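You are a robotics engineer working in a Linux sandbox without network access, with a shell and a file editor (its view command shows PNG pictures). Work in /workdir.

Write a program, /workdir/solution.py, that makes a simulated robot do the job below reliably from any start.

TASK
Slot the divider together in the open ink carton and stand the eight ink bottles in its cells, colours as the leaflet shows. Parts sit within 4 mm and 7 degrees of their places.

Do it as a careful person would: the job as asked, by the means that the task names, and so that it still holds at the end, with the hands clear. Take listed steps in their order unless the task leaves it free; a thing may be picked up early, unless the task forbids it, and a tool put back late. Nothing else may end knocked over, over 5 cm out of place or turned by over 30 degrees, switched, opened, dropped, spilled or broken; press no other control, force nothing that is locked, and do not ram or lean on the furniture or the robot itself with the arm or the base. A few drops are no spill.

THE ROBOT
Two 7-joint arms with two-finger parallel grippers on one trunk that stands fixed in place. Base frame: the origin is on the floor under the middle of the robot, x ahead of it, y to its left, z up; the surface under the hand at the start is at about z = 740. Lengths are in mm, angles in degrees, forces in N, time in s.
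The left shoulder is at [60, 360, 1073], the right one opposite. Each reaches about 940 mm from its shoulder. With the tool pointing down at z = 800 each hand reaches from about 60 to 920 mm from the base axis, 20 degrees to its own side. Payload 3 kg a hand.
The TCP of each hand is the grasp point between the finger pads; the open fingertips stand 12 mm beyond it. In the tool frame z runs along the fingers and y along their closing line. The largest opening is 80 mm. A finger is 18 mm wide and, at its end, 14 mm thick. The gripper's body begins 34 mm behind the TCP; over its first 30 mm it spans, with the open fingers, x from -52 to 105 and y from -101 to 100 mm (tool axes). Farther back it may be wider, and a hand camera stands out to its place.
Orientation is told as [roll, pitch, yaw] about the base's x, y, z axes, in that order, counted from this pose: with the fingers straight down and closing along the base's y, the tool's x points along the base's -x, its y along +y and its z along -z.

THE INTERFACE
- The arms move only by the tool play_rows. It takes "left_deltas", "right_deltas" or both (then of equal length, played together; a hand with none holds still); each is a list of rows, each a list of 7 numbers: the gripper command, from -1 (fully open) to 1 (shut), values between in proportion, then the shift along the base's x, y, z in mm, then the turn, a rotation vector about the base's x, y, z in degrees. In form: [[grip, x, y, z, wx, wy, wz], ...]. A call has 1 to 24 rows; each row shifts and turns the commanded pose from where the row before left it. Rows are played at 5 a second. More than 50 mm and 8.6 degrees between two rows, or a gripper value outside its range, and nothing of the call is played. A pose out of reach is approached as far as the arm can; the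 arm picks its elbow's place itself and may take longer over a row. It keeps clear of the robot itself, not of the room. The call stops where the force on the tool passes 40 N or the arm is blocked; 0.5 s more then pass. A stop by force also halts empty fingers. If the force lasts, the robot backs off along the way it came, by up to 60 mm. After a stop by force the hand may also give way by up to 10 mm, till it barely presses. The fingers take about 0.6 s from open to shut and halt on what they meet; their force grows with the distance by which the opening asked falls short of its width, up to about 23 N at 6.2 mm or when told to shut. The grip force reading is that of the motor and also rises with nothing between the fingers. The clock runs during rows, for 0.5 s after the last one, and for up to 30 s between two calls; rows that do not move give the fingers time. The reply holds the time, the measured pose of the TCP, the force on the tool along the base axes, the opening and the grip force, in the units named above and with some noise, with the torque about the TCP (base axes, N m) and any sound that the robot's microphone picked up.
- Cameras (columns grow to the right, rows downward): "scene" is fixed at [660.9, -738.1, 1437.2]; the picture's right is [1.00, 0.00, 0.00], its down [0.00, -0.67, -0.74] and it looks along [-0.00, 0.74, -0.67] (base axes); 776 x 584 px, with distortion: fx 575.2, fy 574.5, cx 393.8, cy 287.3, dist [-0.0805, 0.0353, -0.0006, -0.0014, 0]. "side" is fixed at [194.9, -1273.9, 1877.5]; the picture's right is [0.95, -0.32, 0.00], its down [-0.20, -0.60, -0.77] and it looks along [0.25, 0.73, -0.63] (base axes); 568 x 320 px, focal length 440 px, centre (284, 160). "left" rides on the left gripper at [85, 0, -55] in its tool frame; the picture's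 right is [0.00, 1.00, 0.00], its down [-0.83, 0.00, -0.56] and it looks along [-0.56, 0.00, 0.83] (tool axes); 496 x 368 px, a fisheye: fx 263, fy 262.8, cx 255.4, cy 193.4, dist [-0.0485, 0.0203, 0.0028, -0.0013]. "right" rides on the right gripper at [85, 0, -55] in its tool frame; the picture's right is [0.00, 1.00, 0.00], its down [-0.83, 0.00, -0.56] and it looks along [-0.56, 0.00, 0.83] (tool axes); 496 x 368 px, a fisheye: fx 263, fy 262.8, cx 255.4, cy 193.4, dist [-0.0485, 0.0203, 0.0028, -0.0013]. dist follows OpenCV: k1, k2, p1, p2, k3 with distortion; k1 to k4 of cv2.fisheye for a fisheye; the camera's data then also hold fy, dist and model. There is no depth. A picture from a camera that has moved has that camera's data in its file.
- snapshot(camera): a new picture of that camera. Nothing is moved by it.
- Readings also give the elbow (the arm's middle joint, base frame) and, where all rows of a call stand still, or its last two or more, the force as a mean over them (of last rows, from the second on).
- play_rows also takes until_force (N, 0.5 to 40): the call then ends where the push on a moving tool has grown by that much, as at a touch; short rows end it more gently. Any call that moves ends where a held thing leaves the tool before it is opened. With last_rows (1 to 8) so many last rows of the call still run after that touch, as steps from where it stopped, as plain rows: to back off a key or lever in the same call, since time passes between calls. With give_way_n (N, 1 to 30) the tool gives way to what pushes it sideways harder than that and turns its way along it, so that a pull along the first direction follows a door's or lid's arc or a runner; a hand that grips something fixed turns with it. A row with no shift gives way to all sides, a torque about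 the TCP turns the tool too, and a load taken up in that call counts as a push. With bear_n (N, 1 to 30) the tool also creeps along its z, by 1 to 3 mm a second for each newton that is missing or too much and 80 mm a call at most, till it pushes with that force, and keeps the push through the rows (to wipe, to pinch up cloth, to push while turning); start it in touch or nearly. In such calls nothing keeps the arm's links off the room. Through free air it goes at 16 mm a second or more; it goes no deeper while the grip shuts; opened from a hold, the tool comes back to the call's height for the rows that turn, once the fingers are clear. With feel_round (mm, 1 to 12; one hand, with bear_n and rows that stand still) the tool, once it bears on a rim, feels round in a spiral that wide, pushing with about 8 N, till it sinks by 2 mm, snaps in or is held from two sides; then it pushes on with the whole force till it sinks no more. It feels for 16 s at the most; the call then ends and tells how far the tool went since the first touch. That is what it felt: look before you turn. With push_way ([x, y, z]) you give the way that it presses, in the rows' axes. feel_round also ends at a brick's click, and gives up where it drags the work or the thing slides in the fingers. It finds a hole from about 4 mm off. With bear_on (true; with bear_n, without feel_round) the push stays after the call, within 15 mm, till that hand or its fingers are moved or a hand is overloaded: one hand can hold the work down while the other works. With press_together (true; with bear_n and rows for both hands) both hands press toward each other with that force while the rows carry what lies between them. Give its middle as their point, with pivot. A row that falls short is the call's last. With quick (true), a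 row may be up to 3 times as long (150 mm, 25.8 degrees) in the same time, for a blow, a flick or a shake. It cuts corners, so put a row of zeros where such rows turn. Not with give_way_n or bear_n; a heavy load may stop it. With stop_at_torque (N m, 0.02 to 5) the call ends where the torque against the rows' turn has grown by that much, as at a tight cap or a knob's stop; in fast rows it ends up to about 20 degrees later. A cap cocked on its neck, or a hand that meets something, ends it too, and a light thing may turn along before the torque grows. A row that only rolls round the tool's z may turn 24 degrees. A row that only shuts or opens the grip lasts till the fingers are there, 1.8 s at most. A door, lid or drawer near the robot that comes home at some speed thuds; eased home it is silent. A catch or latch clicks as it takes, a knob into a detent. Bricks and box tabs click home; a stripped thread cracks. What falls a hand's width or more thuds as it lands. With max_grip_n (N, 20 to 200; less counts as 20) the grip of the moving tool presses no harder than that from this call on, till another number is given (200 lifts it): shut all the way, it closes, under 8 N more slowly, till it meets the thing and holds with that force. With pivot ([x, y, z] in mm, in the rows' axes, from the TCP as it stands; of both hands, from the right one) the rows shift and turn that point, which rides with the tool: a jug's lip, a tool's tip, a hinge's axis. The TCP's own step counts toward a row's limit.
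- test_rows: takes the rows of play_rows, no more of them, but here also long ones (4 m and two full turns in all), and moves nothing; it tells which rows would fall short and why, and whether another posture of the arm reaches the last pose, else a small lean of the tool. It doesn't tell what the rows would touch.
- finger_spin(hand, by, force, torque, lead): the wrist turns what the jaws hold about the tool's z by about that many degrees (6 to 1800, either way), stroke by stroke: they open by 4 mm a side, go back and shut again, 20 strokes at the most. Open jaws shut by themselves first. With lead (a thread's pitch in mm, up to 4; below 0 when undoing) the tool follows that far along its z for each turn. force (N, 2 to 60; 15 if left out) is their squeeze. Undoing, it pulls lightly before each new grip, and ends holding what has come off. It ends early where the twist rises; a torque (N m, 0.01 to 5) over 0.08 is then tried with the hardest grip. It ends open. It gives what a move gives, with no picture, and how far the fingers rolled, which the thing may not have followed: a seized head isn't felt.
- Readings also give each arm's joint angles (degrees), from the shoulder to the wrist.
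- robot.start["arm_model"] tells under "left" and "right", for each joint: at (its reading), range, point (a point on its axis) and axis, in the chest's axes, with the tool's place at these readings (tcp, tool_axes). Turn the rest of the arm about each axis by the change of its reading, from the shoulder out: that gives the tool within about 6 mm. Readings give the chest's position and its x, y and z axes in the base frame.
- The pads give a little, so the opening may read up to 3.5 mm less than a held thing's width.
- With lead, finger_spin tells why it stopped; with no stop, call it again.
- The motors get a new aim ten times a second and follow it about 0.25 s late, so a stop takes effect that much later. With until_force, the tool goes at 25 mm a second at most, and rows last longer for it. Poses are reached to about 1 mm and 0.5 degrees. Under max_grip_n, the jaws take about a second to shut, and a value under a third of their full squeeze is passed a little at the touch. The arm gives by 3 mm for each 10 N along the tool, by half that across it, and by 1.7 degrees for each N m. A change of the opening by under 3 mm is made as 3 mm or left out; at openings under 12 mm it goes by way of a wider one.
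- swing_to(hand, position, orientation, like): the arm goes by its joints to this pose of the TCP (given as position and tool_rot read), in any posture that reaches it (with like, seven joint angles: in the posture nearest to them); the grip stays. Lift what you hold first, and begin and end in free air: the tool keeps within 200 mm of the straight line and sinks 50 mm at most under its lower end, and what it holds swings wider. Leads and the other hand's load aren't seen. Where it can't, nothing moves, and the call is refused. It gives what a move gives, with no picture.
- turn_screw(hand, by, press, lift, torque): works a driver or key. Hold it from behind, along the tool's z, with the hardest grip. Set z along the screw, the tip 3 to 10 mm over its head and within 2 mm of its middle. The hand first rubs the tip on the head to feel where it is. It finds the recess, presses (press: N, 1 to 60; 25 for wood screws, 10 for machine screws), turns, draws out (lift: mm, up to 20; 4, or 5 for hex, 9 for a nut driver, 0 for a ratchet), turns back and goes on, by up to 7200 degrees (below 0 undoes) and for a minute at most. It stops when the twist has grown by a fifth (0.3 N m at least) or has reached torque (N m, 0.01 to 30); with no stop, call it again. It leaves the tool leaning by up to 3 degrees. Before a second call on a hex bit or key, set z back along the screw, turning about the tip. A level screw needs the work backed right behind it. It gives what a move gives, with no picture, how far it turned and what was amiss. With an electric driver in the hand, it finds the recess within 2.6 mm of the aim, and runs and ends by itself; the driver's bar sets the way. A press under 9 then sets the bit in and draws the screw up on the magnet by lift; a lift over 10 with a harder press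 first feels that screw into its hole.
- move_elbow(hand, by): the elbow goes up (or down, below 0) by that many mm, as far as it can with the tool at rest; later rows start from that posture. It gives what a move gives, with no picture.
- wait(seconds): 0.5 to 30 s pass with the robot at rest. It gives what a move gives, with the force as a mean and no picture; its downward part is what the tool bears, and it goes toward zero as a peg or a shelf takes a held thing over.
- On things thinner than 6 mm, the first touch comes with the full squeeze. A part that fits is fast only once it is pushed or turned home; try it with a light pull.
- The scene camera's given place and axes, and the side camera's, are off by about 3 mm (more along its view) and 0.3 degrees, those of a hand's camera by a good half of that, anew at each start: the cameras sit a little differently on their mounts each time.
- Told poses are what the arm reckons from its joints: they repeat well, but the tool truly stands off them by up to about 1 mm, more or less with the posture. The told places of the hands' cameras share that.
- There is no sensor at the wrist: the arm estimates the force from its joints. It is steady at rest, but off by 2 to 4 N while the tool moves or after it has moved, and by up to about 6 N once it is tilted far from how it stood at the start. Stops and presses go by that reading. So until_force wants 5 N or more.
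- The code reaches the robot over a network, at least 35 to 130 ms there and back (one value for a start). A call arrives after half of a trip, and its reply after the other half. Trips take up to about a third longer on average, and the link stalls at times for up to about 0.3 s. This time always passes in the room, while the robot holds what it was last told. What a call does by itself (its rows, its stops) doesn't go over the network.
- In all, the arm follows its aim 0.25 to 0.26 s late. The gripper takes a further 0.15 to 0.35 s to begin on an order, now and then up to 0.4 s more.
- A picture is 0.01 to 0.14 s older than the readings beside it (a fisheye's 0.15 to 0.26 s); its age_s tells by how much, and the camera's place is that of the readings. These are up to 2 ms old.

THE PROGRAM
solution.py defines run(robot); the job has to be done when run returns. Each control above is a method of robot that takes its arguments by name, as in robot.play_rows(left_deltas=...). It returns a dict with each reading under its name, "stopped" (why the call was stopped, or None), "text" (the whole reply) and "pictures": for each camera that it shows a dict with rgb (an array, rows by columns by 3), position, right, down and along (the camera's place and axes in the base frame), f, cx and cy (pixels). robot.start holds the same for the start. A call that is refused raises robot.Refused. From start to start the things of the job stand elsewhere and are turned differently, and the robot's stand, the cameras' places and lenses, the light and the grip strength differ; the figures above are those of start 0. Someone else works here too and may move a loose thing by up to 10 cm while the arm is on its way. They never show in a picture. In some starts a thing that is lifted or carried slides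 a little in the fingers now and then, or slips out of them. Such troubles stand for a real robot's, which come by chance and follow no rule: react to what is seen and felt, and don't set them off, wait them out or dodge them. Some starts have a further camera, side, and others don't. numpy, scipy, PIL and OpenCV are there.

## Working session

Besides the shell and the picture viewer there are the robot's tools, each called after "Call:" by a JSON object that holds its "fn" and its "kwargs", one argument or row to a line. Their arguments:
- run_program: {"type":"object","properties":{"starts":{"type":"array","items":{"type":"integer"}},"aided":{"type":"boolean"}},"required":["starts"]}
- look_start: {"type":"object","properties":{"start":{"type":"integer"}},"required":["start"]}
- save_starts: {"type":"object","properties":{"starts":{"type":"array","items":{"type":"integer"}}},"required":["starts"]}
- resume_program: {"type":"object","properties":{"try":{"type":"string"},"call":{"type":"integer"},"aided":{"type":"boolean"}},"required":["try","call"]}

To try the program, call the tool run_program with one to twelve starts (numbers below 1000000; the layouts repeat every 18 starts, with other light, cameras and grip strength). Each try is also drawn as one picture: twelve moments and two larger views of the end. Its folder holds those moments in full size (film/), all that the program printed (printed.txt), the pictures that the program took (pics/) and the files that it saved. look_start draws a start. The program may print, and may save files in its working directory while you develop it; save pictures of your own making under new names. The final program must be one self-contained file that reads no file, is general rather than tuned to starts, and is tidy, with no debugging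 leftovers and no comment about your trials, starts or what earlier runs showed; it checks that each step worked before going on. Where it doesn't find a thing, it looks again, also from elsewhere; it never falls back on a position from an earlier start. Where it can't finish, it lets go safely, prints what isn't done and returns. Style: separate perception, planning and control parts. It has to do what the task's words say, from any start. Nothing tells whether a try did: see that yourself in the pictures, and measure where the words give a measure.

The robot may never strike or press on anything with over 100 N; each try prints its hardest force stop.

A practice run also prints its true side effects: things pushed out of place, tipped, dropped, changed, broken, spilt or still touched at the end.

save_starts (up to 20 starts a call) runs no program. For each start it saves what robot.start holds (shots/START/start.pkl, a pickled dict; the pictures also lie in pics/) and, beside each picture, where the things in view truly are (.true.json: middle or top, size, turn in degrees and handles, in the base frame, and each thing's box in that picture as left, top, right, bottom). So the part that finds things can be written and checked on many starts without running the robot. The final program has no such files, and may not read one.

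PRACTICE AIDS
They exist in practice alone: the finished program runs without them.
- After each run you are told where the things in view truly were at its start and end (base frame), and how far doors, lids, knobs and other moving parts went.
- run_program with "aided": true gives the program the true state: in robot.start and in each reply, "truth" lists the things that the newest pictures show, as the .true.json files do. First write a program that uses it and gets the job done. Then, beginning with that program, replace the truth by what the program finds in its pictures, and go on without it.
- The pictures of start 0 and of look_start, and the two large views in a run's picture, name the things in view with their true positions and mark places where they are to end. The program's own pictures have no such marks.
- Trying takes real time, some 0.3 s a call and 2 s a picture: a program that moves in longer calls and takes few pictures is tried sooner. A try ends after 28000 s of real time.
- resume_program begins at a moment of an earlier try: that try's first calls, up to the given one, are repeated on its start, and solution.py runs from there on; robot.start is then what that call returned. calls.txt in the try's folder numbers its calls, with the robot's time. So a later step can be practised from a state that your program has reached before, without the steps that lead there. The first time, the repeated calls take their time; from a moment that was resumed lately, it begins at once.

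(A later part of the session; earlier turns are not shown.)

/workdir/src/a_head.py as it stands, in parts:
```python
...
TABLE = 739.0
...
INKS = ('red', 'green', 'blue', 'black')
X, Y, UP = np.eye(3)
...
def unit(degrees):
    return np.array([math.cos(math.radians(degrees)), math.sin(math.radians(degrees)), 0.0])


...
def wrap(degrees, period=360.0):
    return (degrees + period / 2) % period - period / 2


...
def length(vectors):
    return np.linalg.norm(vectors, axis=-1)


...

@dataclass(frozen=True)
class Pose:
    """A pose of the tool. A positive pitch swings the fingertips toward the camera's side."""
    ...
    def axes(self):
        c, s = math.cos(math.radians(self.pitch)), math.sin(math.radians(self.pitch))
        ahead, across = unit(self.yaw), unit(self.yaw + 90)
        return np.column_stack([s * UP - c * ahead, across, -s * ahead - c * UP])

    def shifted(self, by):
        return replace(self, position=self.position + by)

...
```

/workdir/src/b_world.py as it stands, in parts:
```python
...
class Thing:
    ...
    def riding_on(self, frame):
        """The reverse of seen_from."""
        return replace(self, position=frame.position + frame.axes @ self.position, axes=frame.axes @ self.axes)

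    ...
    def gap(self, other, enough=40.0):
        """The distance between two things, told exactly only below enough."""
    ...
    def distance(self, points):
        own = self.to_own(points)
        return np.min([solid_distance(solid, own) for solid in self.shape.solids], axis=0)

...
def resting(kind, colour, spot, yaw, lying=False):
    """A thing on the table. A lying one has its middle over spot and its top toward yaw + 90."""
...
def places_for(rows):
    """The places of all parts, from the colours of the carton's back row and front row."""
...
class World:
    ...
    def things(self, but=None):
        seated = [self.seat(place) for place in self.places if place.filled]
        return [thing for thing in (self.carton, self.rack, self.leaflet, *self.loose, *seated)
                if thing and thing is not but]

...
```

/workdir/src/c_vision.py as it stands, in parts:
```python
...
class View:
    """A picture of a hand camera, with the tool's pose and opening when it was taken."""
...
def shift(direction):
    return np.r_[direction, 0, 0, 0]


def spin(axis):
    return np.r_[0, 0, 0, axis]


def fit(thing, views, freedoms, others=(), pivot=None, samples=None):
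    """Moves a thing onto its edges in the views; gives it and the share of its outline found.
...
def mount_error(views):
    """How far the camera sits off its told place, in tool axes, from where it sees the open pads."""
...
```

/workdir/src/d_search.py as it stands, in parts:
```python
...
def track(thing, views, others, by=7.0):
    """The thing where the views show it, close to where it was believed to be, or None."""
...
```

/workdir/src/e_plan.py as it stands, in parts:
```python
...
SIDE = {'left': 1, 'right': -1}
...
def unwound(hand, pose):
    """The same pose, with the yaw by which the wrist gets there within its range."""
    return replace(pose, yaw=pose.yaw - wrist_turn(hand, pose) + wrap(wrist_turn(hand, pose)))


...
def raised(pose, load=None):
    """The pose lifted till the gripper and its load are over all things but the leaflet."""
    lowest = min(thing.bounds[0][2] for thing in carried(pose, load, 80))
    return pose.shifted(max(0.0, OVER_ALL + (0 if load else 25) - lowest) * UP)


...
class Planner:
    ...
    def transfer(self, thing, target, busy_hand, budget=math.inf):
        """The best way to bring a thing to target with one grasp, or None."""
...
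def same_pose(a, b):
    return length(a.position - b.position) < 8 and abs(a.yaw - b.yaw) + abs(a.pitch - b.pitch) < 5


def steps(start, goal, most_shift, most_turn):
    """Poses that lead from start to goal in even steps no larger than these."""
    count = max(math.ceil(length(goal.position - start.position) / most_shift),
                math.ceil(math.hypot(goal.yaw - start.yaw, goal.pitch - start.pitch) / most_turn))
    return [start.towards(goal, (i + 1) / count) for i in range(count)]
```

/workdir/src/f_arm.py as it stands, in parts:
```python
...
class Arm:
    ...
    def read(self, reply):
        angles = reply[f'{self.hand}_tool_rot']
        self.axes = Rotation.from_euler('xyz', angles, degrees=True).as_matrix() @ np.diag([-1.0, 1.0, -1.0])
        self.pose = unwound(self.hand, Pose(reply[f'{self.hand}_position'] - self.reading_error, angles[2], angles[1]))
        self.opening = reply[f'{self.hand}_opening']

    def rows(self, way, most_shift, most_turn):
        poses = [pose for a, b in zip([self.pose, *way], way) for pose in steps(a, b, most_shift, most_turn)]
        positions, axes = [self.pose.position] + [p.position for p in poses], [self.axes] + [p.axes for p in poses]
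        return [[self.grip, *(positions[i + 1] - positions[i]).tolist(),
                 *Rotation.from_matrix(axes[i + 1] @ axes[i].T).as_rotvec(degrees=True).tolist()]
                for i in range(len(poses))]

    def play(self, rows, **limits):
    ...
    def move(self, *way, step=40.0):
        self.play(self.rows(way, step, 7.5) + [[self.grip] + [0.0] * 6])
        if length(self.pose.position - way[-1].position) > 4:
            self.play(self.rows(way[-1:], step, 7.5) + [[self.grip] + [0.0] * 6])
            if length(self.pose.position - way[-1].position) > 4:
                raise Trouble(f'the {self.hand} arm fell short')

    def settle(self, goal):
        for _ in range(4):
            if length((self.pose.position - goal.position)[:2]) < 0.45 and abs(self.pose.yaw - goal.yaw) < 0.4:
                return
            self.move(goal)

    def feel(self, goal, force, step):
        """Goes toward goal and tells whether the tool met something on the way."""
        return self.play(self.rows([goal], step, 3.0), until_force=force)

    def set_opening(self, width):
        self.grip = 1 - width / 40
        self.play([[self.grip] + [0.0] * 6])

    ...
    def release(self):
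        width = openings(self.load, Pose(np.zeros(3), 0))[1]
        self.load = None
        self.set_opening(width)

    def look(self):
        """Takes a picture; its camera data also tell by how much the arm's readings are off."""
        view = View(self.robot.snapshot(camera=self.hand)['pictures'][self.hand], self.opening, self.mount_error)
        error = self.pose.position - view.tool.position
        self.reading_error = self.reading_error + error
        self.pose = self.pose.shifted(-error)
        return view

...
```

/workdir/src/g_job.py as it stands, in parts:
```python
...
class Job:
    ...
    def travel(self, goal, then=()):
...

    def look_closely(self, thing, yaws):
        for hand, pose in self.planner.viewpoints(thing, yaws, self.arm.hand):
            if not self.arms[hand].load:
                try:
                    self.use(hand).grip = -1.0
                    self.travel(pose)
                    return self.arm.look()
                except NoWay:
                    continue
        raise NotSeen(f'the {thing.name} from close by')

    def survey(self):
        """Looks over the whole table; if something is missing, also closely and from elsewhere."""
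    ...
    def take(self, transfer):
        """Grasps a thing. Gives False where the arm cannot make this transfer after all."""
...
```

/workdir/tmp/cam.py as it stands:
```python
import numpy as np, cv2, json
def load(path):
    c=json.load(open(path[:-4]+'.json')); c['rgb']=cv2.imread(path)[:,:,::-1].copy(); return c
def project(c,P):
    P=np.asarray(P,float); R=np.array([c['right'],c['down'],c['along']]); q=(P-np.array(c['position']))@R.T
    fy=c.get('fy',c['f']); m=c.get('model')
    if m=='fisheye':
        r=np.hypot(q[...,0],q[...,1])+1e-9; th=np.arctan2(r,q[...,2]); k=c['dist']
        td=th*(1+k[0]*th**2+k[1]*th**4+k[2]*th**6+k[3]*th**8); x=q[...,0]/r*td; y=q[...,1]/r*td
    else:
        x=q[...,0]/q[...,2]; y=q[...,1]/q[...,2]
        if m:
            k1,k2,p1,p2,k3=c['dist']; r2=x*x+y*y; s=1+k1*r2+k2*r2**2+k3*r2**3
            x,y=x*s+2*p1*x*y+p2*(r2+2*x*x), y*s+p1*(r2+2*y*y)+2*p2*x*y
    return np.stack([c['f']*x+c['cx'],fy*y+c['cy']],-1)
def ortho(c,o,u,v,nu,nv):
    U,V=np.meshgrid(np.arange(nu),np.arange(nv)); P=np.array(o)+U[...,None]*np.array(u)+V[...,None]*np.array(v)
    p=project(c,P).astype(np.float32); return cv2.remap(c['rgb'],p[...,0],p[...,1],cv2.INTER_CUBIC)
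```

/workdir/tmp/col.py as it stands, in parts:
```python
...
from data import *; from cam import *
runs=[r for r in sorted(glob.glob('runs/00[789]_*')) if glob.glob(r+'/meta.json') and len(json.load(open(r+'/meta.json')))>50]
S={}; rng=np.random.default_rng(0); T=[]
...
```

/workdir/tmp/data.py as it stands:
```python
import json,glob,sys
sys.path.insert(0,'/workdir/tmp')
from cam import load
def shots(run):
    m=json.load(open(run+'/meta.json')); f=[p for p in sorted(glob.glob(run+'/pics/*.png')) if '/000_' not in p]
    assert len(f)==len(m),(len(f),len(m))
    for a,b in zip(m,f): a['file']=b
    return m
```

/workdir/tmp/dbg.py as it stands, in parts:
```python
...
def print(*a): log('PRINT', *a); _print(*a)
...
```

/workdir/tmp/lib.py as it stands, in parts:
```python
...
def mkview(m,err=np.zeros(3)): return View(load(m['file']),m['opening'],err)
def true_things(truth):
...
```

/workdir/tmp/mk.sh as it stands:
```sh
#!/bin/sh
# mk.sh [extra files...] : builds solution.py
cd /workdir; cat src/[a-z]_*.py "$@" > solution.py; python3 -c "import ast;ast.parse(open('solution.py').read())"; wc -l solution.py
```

View /workdir/tmp/m0.jpg

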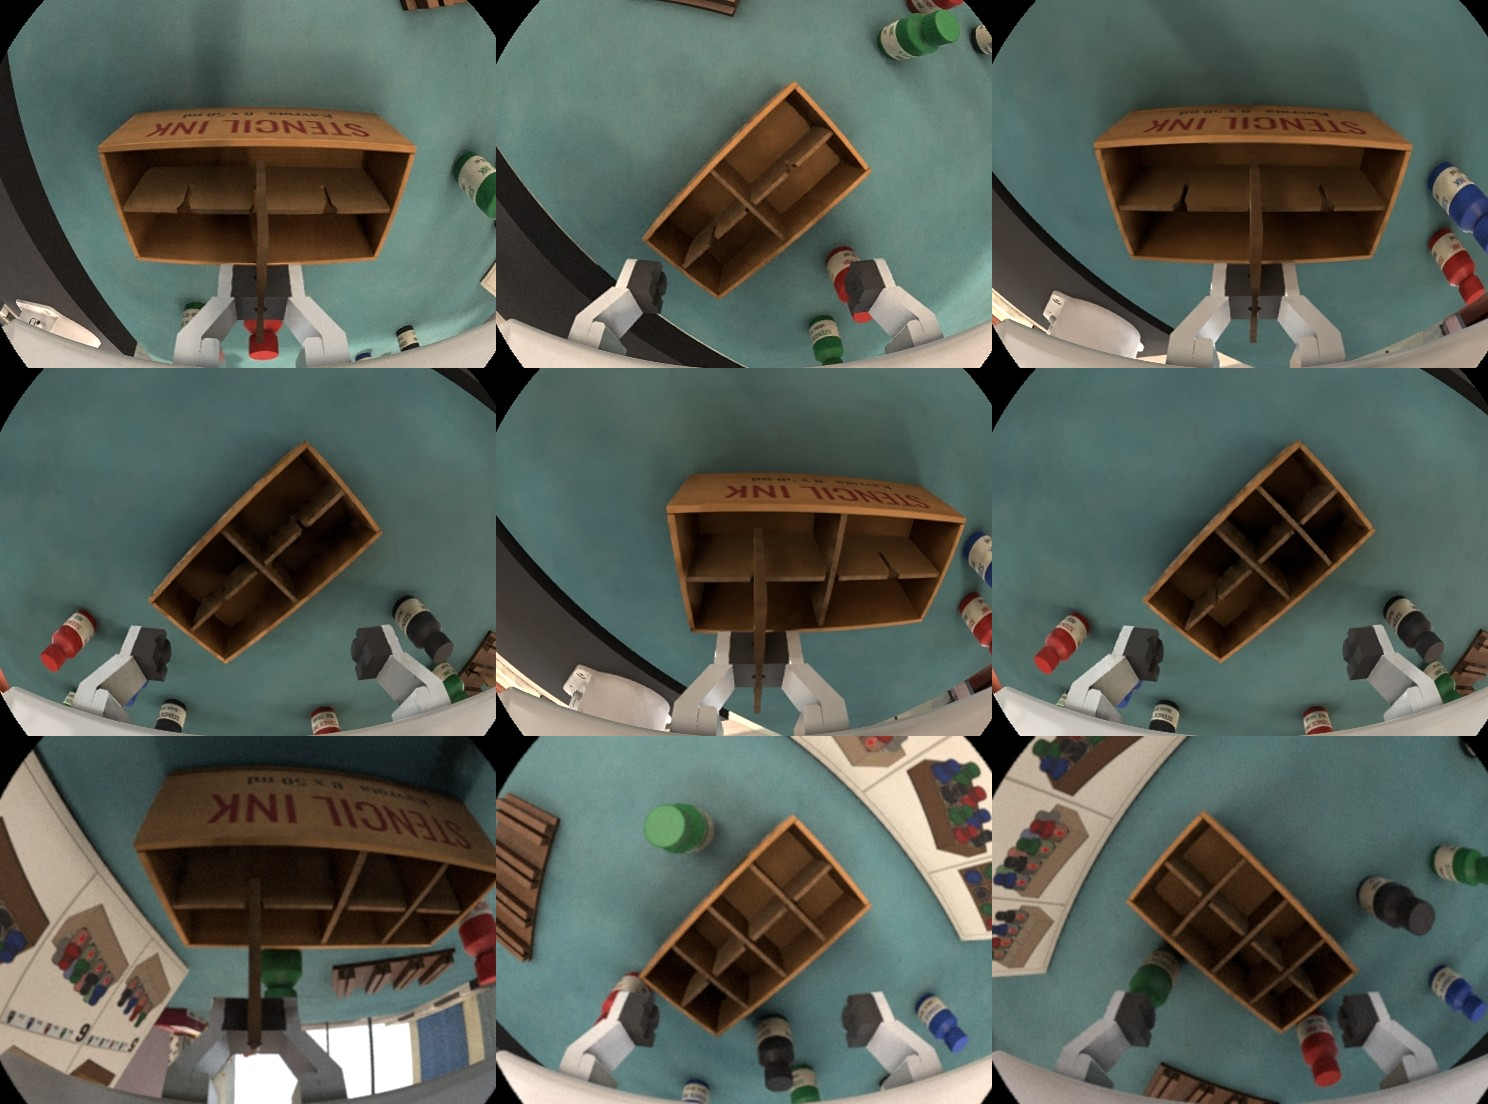

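```bash
cd /workdir && cat > tmp/x1.py <<'E'

def run(robot):
    def T(tag):
        r=robot.snapshot(camera='left'); v=View(r['pictures']['left'],arm.opening,np.zeros(3))
        print(tag,v.tool.position.round(1),arm.pose.position.round(1),arm.opening,[(t['name'][:5],t['centre'],t['tilt']) for t in r['truth'] if 'carton' in t['name'] or 'divider' in t['name'] and abs(t['centre'][2]-772)>1])
    arm=Arm(robot,'left'); arm.grip=1.0
    T('start'); p=arm.pose
    for dz in (-14,-28,-41):
        arm.feel(p.shifted(dz*UP),9,4); T(f'down{dz}')
    arm.set_opening(12); T('open')
    arm.move(raised(arm.pose),step=15); T('up')
E
tmp/mk.sh tmp/x1.py
```

```text
1520 solution.py
```

Call:
{"fn": "resume_program", "kwargs": {
  "try": "012_start6",
  "call": 62,
  "aided": true
}}

```text
start 6: the program ran to its end; ended at 80 s after 11 calls; force stops 0; side effects: none; picture: runs/013_start6/film.png
truly, at the start (base frame, mm): open ink carton middle [444.0, 21.0, 767.0], turned 1.0 degrees; long divider strip middle [663.0, 262.0, 772.0], turned -65.0 degrees; short divider strip middle [527.0, 198.0, 772.0], turned -65.0 degrees; short divider strip middle [573.0, 219.0, 772.0], turned -65.0 degrees; short divider strip middle [618.0, 241.0, 772.0], turned -65.0 degrees; black stencil ink bottle middle [714.0, -290.0, 783.0], turned -161.0 degrees; black stencil ink bottle middle [755.0, -32.0, 783.0], turned -121.0 degrees; blue stencil ink bottle middle [670.0, -398.0, 783.0], turned 32.0 degrees; blue stencil ink bottle middle [744.0, -454.0, 783.0], turned 30.0 degrees; red stencil ink bottle middle [699.0, 45.0, 783.0], turned 140.0 degrees; red stencil ink bottle middle [452.0, -104.0, 783.0], turned -169.0 degrees; green stencil ink bottle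 middle [378.0, -173.0, 783.0], turned -76.0 degrees; green stencil ink bottle middle [632.0, 31.0, 783.0], turned -103.0 degrees; strip rack middle [595.0, 230.0, 751.0], turned -65.0 degrees
truly, at the end (base frame, mm): open ink carton middle [444.0, 20.0, 767.0], turned 1.0 degrees; long divider strip middle [444.0, 20.0, 768.0], turned 1.0 degrees; short divider strip middle [444.0, 20.0, 768.0], turned -90.0 degrees; short divider strip middle [573.0, 219.0, 772.0], turned -65.0 degrees; short divider strip middle [618.0, 241.0, 772.0], turned -65.0 degrees; black stencil ink bottle middle [714.0, -290.0, 783.0], turned -161.0 degrees; black stencil ink bottle middle [755.0, -32.0, 783.0], turned -121.0 degrees; blue stencil ink bottle middle [670.0, -398.0, 783.0], turned 32.0 degrees; blue stencil ink bottle middle [744.0, -454.0, 783.0], turned 30.0 degrees; red stencil ink bottle middle [699.0, 45.0, 783.0], turned 140.0 degrees; red stencil ink bottle middle [452.0, -104.0, 783.0], turned -169.0 degrees; green stencil ink bottle middle [378.0, -173.0, 783.0], turned -76.0 degrees; green stencil ink bottle middle [632.0, 31.0, 783.0], turned -103.0 degrees; strip rack middle [595.0, 230.0, 751.0], turned -65.0 degrees
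start [442.9  20.7 846. ] [444.5  20.3 845.9] 2.4 [('open ', [444.0, 21.0, 767.0], 0), ('long ', [444.0, 21.0, 768.0], 0), ('short', [445.0, 21.0, 826.0], 0)]
down-14 [442.8  20.6 831.9] [444.6  20.5 831.3] 2.4 [('open ', [444.0, 21.0, 767.0], 0), ('long ', [444.0, 21.0, 768.0], 0), ('short', [444.0, 21.0, 812.0], 0)]
down-28 [442.9  19.9 818.6] [444.5  19.9 818.2] 2.4 [('open ', [444.0, 20.0, 767.0], 0), ('long ', [444.0, 21.0, 768.0], 0), ('short', [444.0, 20.0, 798.0], 0)]
down-41 [441.7  20.5 804.7] [443.5  20.1 804.5] 2.4 [('open ', [444.0, 20.0, 767.0], 0), ('long ', [444.0, 20.0, 768.0], 0), ('short', [443.0, 20.0, 785.0], 0)]
open [441.7  20.5 804.8] [443.5  20.1 804.6] 12.4 [('open ', [444.0, 20.0, 767.0], 0), ('long ', [444.0, 20.0, 768.0], 0), ('short', [444.0, 20.0, 768.0], 0)]
up [442.8  20.5 881.5] [444.4  20.4 881.1] 12.4 [('open ', [444.0, 20.0, 767.0], 0), ('long ', [444.0, 20.0, 768.0], 0), ('short', [444.0, 20.0, 768.0], 0)]
```

```bash
cd /workdir && sed -i 's/for dz in (-14,-28,-41)/for dz in ()/' tmp/x1.py && tmp/mk.sh tmp/x1.py
```

```text
1520 solution.py
```

Call:
{"fn": "resume_program", "kwargs": {
  "try": "012_start6",
  "call": 63,
  "aided": true
}}

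```text
start 6: the program ran to its end; ended at 78 s after 5 calls; force stops 0; side effects: none; picture: runs/014_start6/film.png
truly, at the start (base frame, mm): open ink carton middle [444.0, 21.0, 767.0], turned 1.0 degrees; long divider strip middle [663.0, 262.0, 772.0], turned -65.0 degrees; short divider strip middle [527.0, 198.0, 772.0], turned -65.0 degrees; short divider strip middle [573.0, 219.0, 772.0], turned -65.0 degrees; short divider strip middle [618.0, 241.0, 772.0], turned -65.0 degrees; black stencil ink bottle middle [714.0, -290.0, 783.0], turned -161.0 degrees; black stencil ink bottle middle [755.0, -32.0, 783.0], turned -121.0 degrees; blue stencil ink bottle middle [670.0, -398.0, 783.0], turned 32.0 degrees; blue stencil ink bottle middle [744.0, -454.0, 783.0], turned 30.0 degrees; red stencil ink bottle middle [699.0, 45.0, 783.0], turned 140.0 degrees; red stencil ink bottle middle [452.0, -104.0, 783.0], turned -169.0 degrees; green stencil ink bottle middle [378.0, -173.0, 783.0], turned -76.0 degrees; green stencil ink bottle middle [632.0, 31.0, 783.0], turned -103.0 degrees; strip rack middle [595.0, 230.0, 751.0], turned -65.0 degrees
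truly, at the end (base frame, mm): open ink carton middle [442.0, 20.0, 767.0], turned 1.0 degrees; long divider strip middle [442.0, 21.0, 768.0], turned 1.0 degrees; short divider strip middle [442.0, 20.0, 768.0], turned -89.0 degrees; short divider strip middle [573.0, 219.0, 772.0], turned -65.0 degrees; short divider strip middle [618.0, 241.0, 772.0], turned -65.0 degrees; black stencil ink bottle middle [714.0, -290.0, 783.0], turned -161.0 degrees; black stencil ink bottle middle [755.0, -32.0, 783.0], turned -121.0 degrees; blue stencil ink bottle middle [670.0, -398.0, 783.0], turned 32.0 degrees; blue stencil ink bottle middle [744.0, -454.0, 783.0], turned 30.0 degrees; red stencil ink bottle middle [699.0, 45.0, 783.0], turned 140.0 degrees; red stencil ink bottle middle [452.0, -104.0, 783.0], turned -169.0 degrees; green stencil ink bottle middle [378.0, -173.0, 783.0], turned -76.0 degrees; green stencil ink bottle middle [632.0, 31.0, 783.0], turned -103.0 degrees; strip rack middle [595.0, 230.0, 751.0], turned -65.0 degrees
start [443.1  20.5 804.6] [444.7  20.  804.5] 2.4 [('open ', [444.0, 20.0, 767.0], 0), ('long ', [445.0, 20.0, 768.0], 0), ('short', [445.0, 20.0, 784.0], 0)]
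open [442.7  20.7 804.5] [444.3  20.4 804.4] 12.2 [('open ', [443.0, 20.0, 767.0], 0), ('long ', [442.0, 21.0, 768.0], 0), ('short', [442.0, 20.0, 768.0], 0)]
up [442.4  20.6 880.5] [444.   20.4 880. ] 12.4 [('open ', [442.0, 20.0, 767.0], 0), ('long ', [442.0, 21.0, 768.0], 0), ('short', [442.0, 20.0, 768.0], 0)]
```

```bash
cd /workdir && cat > tmp/chk.py <<'E'
"""final errors of aided runs: python3 tmp/chk.py 012"""
import sys,json,glob,numpy as np
def check(T):
    c=[t for t in T if 'carton' in t['name']][0]; a=np.radians(c['yaw']); R=np.array([[np.cos(a),-np.sin(a)],[np.sin(a),np.cos(a)]])
    ds=[];db=[];ya=[];cells={}
    for t in T:
        p=(np.array(t['centre'][:2])-c['centre'][:2])@R; n=t['name']
        if 'divider' in n:
            q=np.array([0 if 'long' in n else np.clip(round(p[0]/40),-1,1)*40,0]); ds.append(np.linalg.norm([*(p-q),t['centre'][2]-768])); ya.append(max(abs((t['yaw']-c['yaw']-90*('short' in n)+90)%180-90),t.get('tilt',0)))
        elif 'bottle' in n:
            i,j=int(np.clip(p[0]//40+2,0,3)),int(p[1]<0); cells[j,i]=n[:3].replace('bla','K')[0].upper(); db.append(np.linalg.norm([p[0]-(i-1.5)*40,p[1]-(20-40*j),t['centre'][2]-787])); ya.append(t.get('tilt',0))
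    pat=''.join(cells.get((j,i),'-') for j in (0,1) for i in range(4))
    ok=len(ds)==4 and len(db)==8 and max(ds+db)<4 and max(ya)<7 and pat in('GRBKBKGR','RGKBKBRG')
    return f"{'OK ' if ok else 'BAD'} strips {max(ds or [99]):.1f} bottles {max(db or [99]):.1f} angle {max(ya or [99]):.0f} {pat}"
if __name__=='__main__':
    for d in sorted(glob.glob(f'/workdir/runs/{sys.argv[1]}_*')):
        m=json.load(open(d+'/meta.json'))
        x=[x for x in m if any('carton' in t['name'] for t in x['truth'] or [])][-1]
        print(d.split('/')[-1],check(x['truth']))
E
python3 tmp/chk.py 012; ls runs/012_start3
cat > tmp/ev15.py <<'E'
import sys; sys.path.insert(0,'tmp')
from lib import *
R={}
for s in map(int,sys.argv[1:]):
    m=shots(f'/workdir/runs/012_start{s}'); E={h:mount_error([mkview(x) for x in m[:6] if x['cam']==h]) for h in SIDE}
    pairs=[(a,b) for a,b in zip(m,m[1:]) if a['tag']==b['tag']=='look_closely'][:7]
    for a,b in pairs:
        T=true_things(b['truth']); c=[t for t in T if t.kind=='carton'][0]; V=[]
        inside=[t for t in T if t.kind!='carton' and c.distance(t.position[None]+UP)[0]<3 and t.position[2]<746]
        for x in (a,b):
            v=mkview(x,E[x['cam']]); c2=track(c,[v],inside); v.eye=v.eye+c.position-c2.position; V.append(v)
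        for pl in places_for([INKS,INKS])[:4]:
            seat=pl.part.riding_on(c); me=[t for t in inside if t.kind==seat.kind and length(t.middle-seat.middle)<6]; others=[c]+[t for t in inside if t not in me]
            for dz in (0,3,5,8,12) if me else (-1,):
                g=replace(seat,position=seat.position-max(dz,0)*UP); oo=[replace(o,position=o.position-max(dz,0)*UP) for o in others]
                seen,sup=fit(g,V,[(shift(g.axes[:,1]),1.5),(spin(UP),3)],oo,g.middle)
                R.setdefault((seat.kind,dz),[]).append((sup,length(seen.middle-g.middle)))
for k in sorted(R): a=np.array(R[k]); print(k,len(a),'sup',np.percentile(a[:,0],[0,10,50,90,100]),'off',np.percentile(a[:,1],[0,10,50,90,100]))
E
python3 tmp/ev15.py 0 3 5 6 9 10 > tmp/o1.txt & python3 tmp/ev15.py 12 13 14 15 16 17; wait; cat tmp/o1.txt
```

```text
012_start0 BAD strips 0.3 bottles 381.5 angle 1 R-G-GK-B
012_start10 OK  strips 0.3 bottles 1.6 angle 1 RGKBKBRG
012_start12 OK  strips 1.0 bottles 1.3 angle 5 RGKBKBRG
012_start13 BAD strips 291.2 bottles 314.6 angle 90 BGRGK--R
012_start14 OK  strips 1.0 bottles 1.4 angle 2 GRBKBKGR
012_start15 OK  strips 1.0 bottles 2.0 angle 3 GRBKBKGR
012_start16 OK  strips 1.0 bottles 1.4 angle 1 RGKBKBRG
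012_start17 OK  strips 0.6 bottles 1.7 angle 1 GRBKBKGR
012_start3 OK  strips 1.0 bottles 1.4 angle 1 RGKBKBRG
012_start5 OK  strips 0.9 bottles 2.3 angle 2 RGKBKBRG
012_start6 OK  strips 1.2 bottles 1.2 angle 1 RGKBKBRG
012_start9 OK  strips 1.0 bottles 1.4 angle 0 GRBKBKGR
calls.txt
film
film.png
log.txt
meta.json
pics
printed.txt
solution.py
('long', 0) 33 sup [0.48 0.54 0.67 0.76 0.79] off [0.01 0.05 0.2  0.47 0.75]
('long', 3) 33 sup [0.37 0.41 0.47 0.7  0.73] off [0.27 0.38 0.73 1.31 1.61]
('long', 5) 33 sup [0.33 0.36 0.47 0.65 0.68] off [0.91 1.05 1.44 1.84 2.19]
('long', 8) 33 sup [0.25 0.31 0.38 0.6  0.64] off [0.13 1.66 1.96 2.61 2.85]
('long', 12) 33 sup [0.21 0.26 0.3  0.54 0.56] off [0.02 0.05 1.92 3.69 3.9 ]
('short', -1) 41 sup [0.07 0.08 0.13 0.17 0.2 ] off [0.01 0.37 1.48 2.82 4.66]
('short', 0) 58 sup [0.56 0.62 0.69 0.76 0.79] off [0.02 0.1  0.28 0.62 0.8 ]
('short', 3) 58 sup [0.43 0.47 0.58 0.74 0.76] off [0.01 0.1  0.57 1.38 2.14]
('short', 5) 58 sup [0.47 0.49 0.59 0.71 0.77] off [0.02 0.11 0.88 1.84 2.38]
('short', 8) 58 sup [0.35 0.41 0.51 0.7  0.76] off [0.03 0.18 0.97 2.22 3.73]
('short', 12) 58 sup [0.35 0.37 0.43 0.67 0.73] off [0.01 0.15 0.5  1.98 4.35]
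('long', 0) 35 sup [0.35 0.54 0.66 0.72 0.75] off [0.02 0.04 0.18 0.44 1.05]
('long', 3) 35 sup [0.31 0.38 0.47 0.64 0.65] off [0.01 0.39 0.72 1.16 1.93]
('long', 5) 35 sup [0.3  0.39 0.45 0.59 0.61] off [0.72 1.14 1.52 1.76 2.49]
('long', 8) 35 sup [0.27 0.33 0.39 0.53 0.56] off [1.04 1.52 2.06 2.55 3.32]
('long', 12) 35 sup [0.22 0.26 0.32 0.46 0.49] off [0.   0.05 0.8  3.62 4.52]
('short', -1) 39 sup [0.06 0.08 0.14 0.18 0.2 ] off [0.03 0.22 2.04 2.76 3.39]
('short', 0) 66 sup [0.53 0.61 0.69 0.75 0.79] off [0.   0.1  0.4  0.7  0.94]
('short', 3) 66 sup [0.4  0.49 0.61 0.72 0.74] off [0.03 0.16 0.82 1.56 2.46]
('short', 5) 66 sup [0.44 0.5  0.6  0.7  0.72] off [0.03 0.22 0.95 2.14 2.7 ]
('short', 8) 66 sup [0.35 0.42 0.52 0.68 0.72] off [0.01 0.2  1.31 2.67 3.73]
('short', 12) 66 sup [0.31 0.38 0.45 0.67 0.71] off [0.01 0.18 0.81 3.32 3.99]
```

```bash
cd /workdir
python3 - <<'E'
p='src/a_head.py'; s=open(p).read()
a=s.index('@dataclass(frozen=True)\nclass Pose')
s=s[:a]+'''TOOL_DOWN = np.diag([-1.0, 1.0, -1.0])


@dataclass(frozen=True)
class Pose:
    """A pose of the tool. A positive pitch swings the fingertips away from the camera's side."""
    position: np.ndarray
    yaw: float
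    pitch: float = 0.0
    roll: float = 0.0

    @classmethod
    def of(cls, position, axes):
        return cls(position, *Rotation.from_matrix(axes @ TOOL_DOWN).as_euler('ZYX', degrees=True))

    @property
    def angles(self):
        return np.array([self.yaw, self.pitch, self.roll])

    @cached_property
    def axes(self):
        return Rotation.from_euler('ZYX', self.angles, degrees=True).as_matrix() @ TOOL_DOWN

    @property
    def lean(self):
        return math.degrees(math.acos(min(1.0, -self.axes[2, 2])))

    def shifted(self, by):
        return replace(self, position=self.position + by)

    def at_height(self, z):
        return self.shifted((z - self.position[2]) * UP)

    def drawn_back(self, by):
        return self.shifted(-by * self.axes[:, 2])

    def towards(self, other, share):
        return Pose(self.position + share * (other.position - self.position),
                    *self.angles + share * (other.angles - self.angles))
'''
open(p,'w').write(s)
p='src/e_plan.py'; s=open(p).read()
s=s.replace("abs(a.yaw - b.yaw) + abs(a.pitch - b.pitch) < 5","length(a.angles - b.angles) < 5")
s=s.replace("math.ceil(math.hypot(goal.yaw - start.yaw, goal.pitch - start.pitch) / most_turn)","math.ceil(np.abs(goal.angles - start.angles).sum() / most_turn)")
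open(p,'w').write(s)
p='src/f_arm.py'; s=open(p).read()
s=s.replace("""        angles = reply[f'{self.hand}_tool_rot']
        self.axes = Rotation.from_euler('xyz', angles, degrees=True).as_matrix() @ np.diag([-1.0, 1.0, -1.0])
        self.pose = unwound(self.hand, Pose(reply[f'{self.hand}_position'] - self.reading_error, angles[2], angles[1]))
""","""        position = reply[f'{self.hand}_position'] - self.reading_error
        self.pose = unwound(self.hand, Pose(position, *reply[f'{self.hand}_tool_rot'][::-1]))
""")
s=s.replace("""        positions, axes = [self.pose.position] + [p.position for p in poses], [self.axes] + [p.axes for p in poses]
        return [[self.grip, *(positions[i + 1] - positions[i]).tolist(),
                 *Rotation.from_matrix(axes[i + 1] @ axes[i].T).as_rotvec(degrees=True).tolist()]
                for i in range(len(poses))]
""","""        return [[self.grip, *(b.position - a.position).tolist(),
                 *Rotation.from_matrix(b.axes @ a.axes.T).as_rotvec(degrees=True).tolist()]
                for a, b in zip([self.pose, *poses], poses)]
""")
open(p,'w').write(s)
E
cat > tmp/x2.py <<'E'

def run(robot):
    J=Job(robot); J.survey(); w=J.world
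    def T(tag):
        r=robot.snapshot(camera=J.arm.hand); t=min([t for t in r['truth'] if 'short' in t['name']],key=lambda t:length(np.array(t['centre'])-J.arm.pose.position))
        print(tag,J.arm.pose.position.round(1),J.arm.opening,t['centre'],t['yaw'],t['tilt']); return t
    s=[t for t in w.loose if t.kind=='short'][0]
    J.take(J.planner.transfer(s,w.seat(w.places[1]),'left')); arm=J.arm
    spot=min([p for p in w.free_table if p[1]>80 and all(resting('bottle','red',p,0).gap(o,90)>=90 for o in w.things())],key=lambda p:length(p-(480,120)))
    J.travel(Pose(np.array([*spot,795.]),0,0,25)); arm.release(); arm.move(raised(arm.pose))
    for name,dy,op in (('across',0,64),('length',90,80)):
        t=T('flat'); arm.grip=1-op/40; arm.look()
        g=Pose(np.array([*t['centre'][:2],TABLE+11]),wrap(t['yaw']+dy,180))
        if name=='across': g=g.shifted(-25*unit(g.yaw))
        arm.move(g.shifted(60*UP)); arm.look(); arm.settle(g.shifted(10*UP)); print('touch',arm.feel(g.shifted(-4*UP),6,1.0),arm.pose.position[2])
        arm.move(arm.pose.shifted(1.0*UP)); T('down')
        arm.set_opening(0); T('shut'); arm.move(arm.pose.shifted(80*UP),step=15); T('up')
        arm.move(replace(arm.pose,roll=30.,pitch=20.)); robot.wait(seconds=3); T('tilted'); arm.move(g.shifted(60*UP),g.shifted(3*UP)); arm.set_opening(op); arm.move(g.shifted(60*UP))
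    T('end')
E
tmp/mk.sh tmp/x2.py
```

```text
1539 solution.py
```

Call:
{"fn": "run_program", "kwargs": {
  "starts": [4],
  "aided": true
}}

```text
start 4: the program crashed; ended at 74 s after 51 calls; force stops 1, the hardest at 46 N; side effects: ink cross2 is still touched; picture: runs/015_start4/film.png
truly, at the start (base frame, mm): open ink carton middle [719.0, 61.0, 767.0], turned 86.0 degrees; long divider strip middle [599.0, 218.0, 772.0], turned -93.0 degrees; short divider strip middle [450.0, 225.0, 772.0], turned -93.0 degrees; short divider strip middle [499.0, 222.0, 772.0], turned -93.0 degrees; short divider strip middle [549.0, 220.0, 772.0], turned -93.0 degrees; black stencil ink bottle middle [478.0, -72.0, 783.0], turned 38.0 degrees; black stencil ink bottle middle [625.0, -147.0, 783.0], turned -1.0 degrees; blue stencil ink bottle middle [593.0, -270.0, 783.0], turned -79.0 degrees; blue stencil ink bottle middle [802.0, -373.0, 783.0], turned 150.0 degrees; red stencil ink bottle middle [627.0, -44.0, 783.0], turned 3.0 degrees; red stencil ink bottle middle [708.0, -292.0, 783.0], turned -34.0 degrees; green stencil ink bottle middle [538.0, -516.0, 783.0], turned 111.0 degrees; green stencil ink bottle middle [422.0, -255.0, 783.0], turned -80.0 degrees; strip rack middle [524.0, 221.0, 751.0], turned -93.0 degrees; ink pack leaflet middle [908.0, -3.0, 873.0], turned -90.0 degrees
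truly, at the end (base frame, mm): open ink carton middle [719.0, 61.0, 767.0], turned 86.0 degrees; long divider strip middle [599.0, 218.0, 772.0], turned -93.0 degrees; short divider strip middle [449.0, 225.0, 772.0], turned -93.0 degrees; short divider strip middle [499.0, 222.0, 772.0], turned -93.0 degrees; short divider strip middle [320.0, 94.0, 742.0], turned 0.0 degrees; black stencil ink bottle middle [478.0, -72.0, 783.0], turned 38.0 degrees; black stencil ink bottle middle [625.0, -147.0, 783.0], turned -1.0 degrees; blue stencil ink bottle middle [593.0, -270.0, 783.0], turned -79.0 degrees; blue stencil ink bottle middle [802.0, -373.0, 783.0], turned 150.0 degrees; red stencil ink bottle middle [627.0, -44.0, 783.0], turned 3.0 degrees; red stencil ink bottle middle [708.0, -292.0, 783.0], turned -34.0 degrees; green stencil ink bottle middle [538.0, -516.0, 783.0], turned 111.0 degrees; green stencil ink bottle middle [422.0, -255.0, 783.0], turned -80.0 degrees; strip rack middle [524.0, 221.0, 751.0], turned -93.0 degrees
flat [319.6 104.1 902.3] 12.2 [321.0, 94.0, 741.0] 0.0 90
touch True 753.1637206227285
down [295.9  94.4 754.4] 63.8 [321.0, 94.0, 741.0] 0.0 90
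shut [295.8  94.5 754.3] 46.6 [321.0, 94.0, 742.0] 0.0 90
up [295.8  95.  834.4] 46.6 [321.0, 95.0, 822.0] 0.0 90
tilted [296.3  94.5 834.6] 46.6 [316.0, 100.0, 815.0] 0.0 118
Traceback (most recent call last):
  File "solution.py", line 1538, in run
    arm.move(replace(arm.pose,roll=30.,pitch=20.)); robot.wait(seconds=3); T('tilted'); arm.move(g.shifted(60*UP),g.shifted(3*UP)); arm.set_opening(op); arm.move(g.shifted(60*UP))
                                                                                        ~~~~~~~~^^^^^^^^^^^^^^^^^^^^^^^^^^^^^^^^^^
  File "solution.py", line 1121, in move
    self.play(self.rows(way, step, 7.5) + [[self.grip] + [0.0] * 6])
    ~~~~~~~~~^^^^^^^^^^^^^^^^^^^^^^^^^^^^^^^^^^^^^^^^^^^^^^^^^^^^^^^
  File "solution.py", line 1111, in play
    raise Trouble(f'the {self.hand} arm was stopped: {stopped}')
<run_path>.Trouble: the left arm was stopped: stopped in row 10 (left hand): the force on the tool passed its limit at 46 N (the readings are from after the stop); the commanded pose is now the measured one
```

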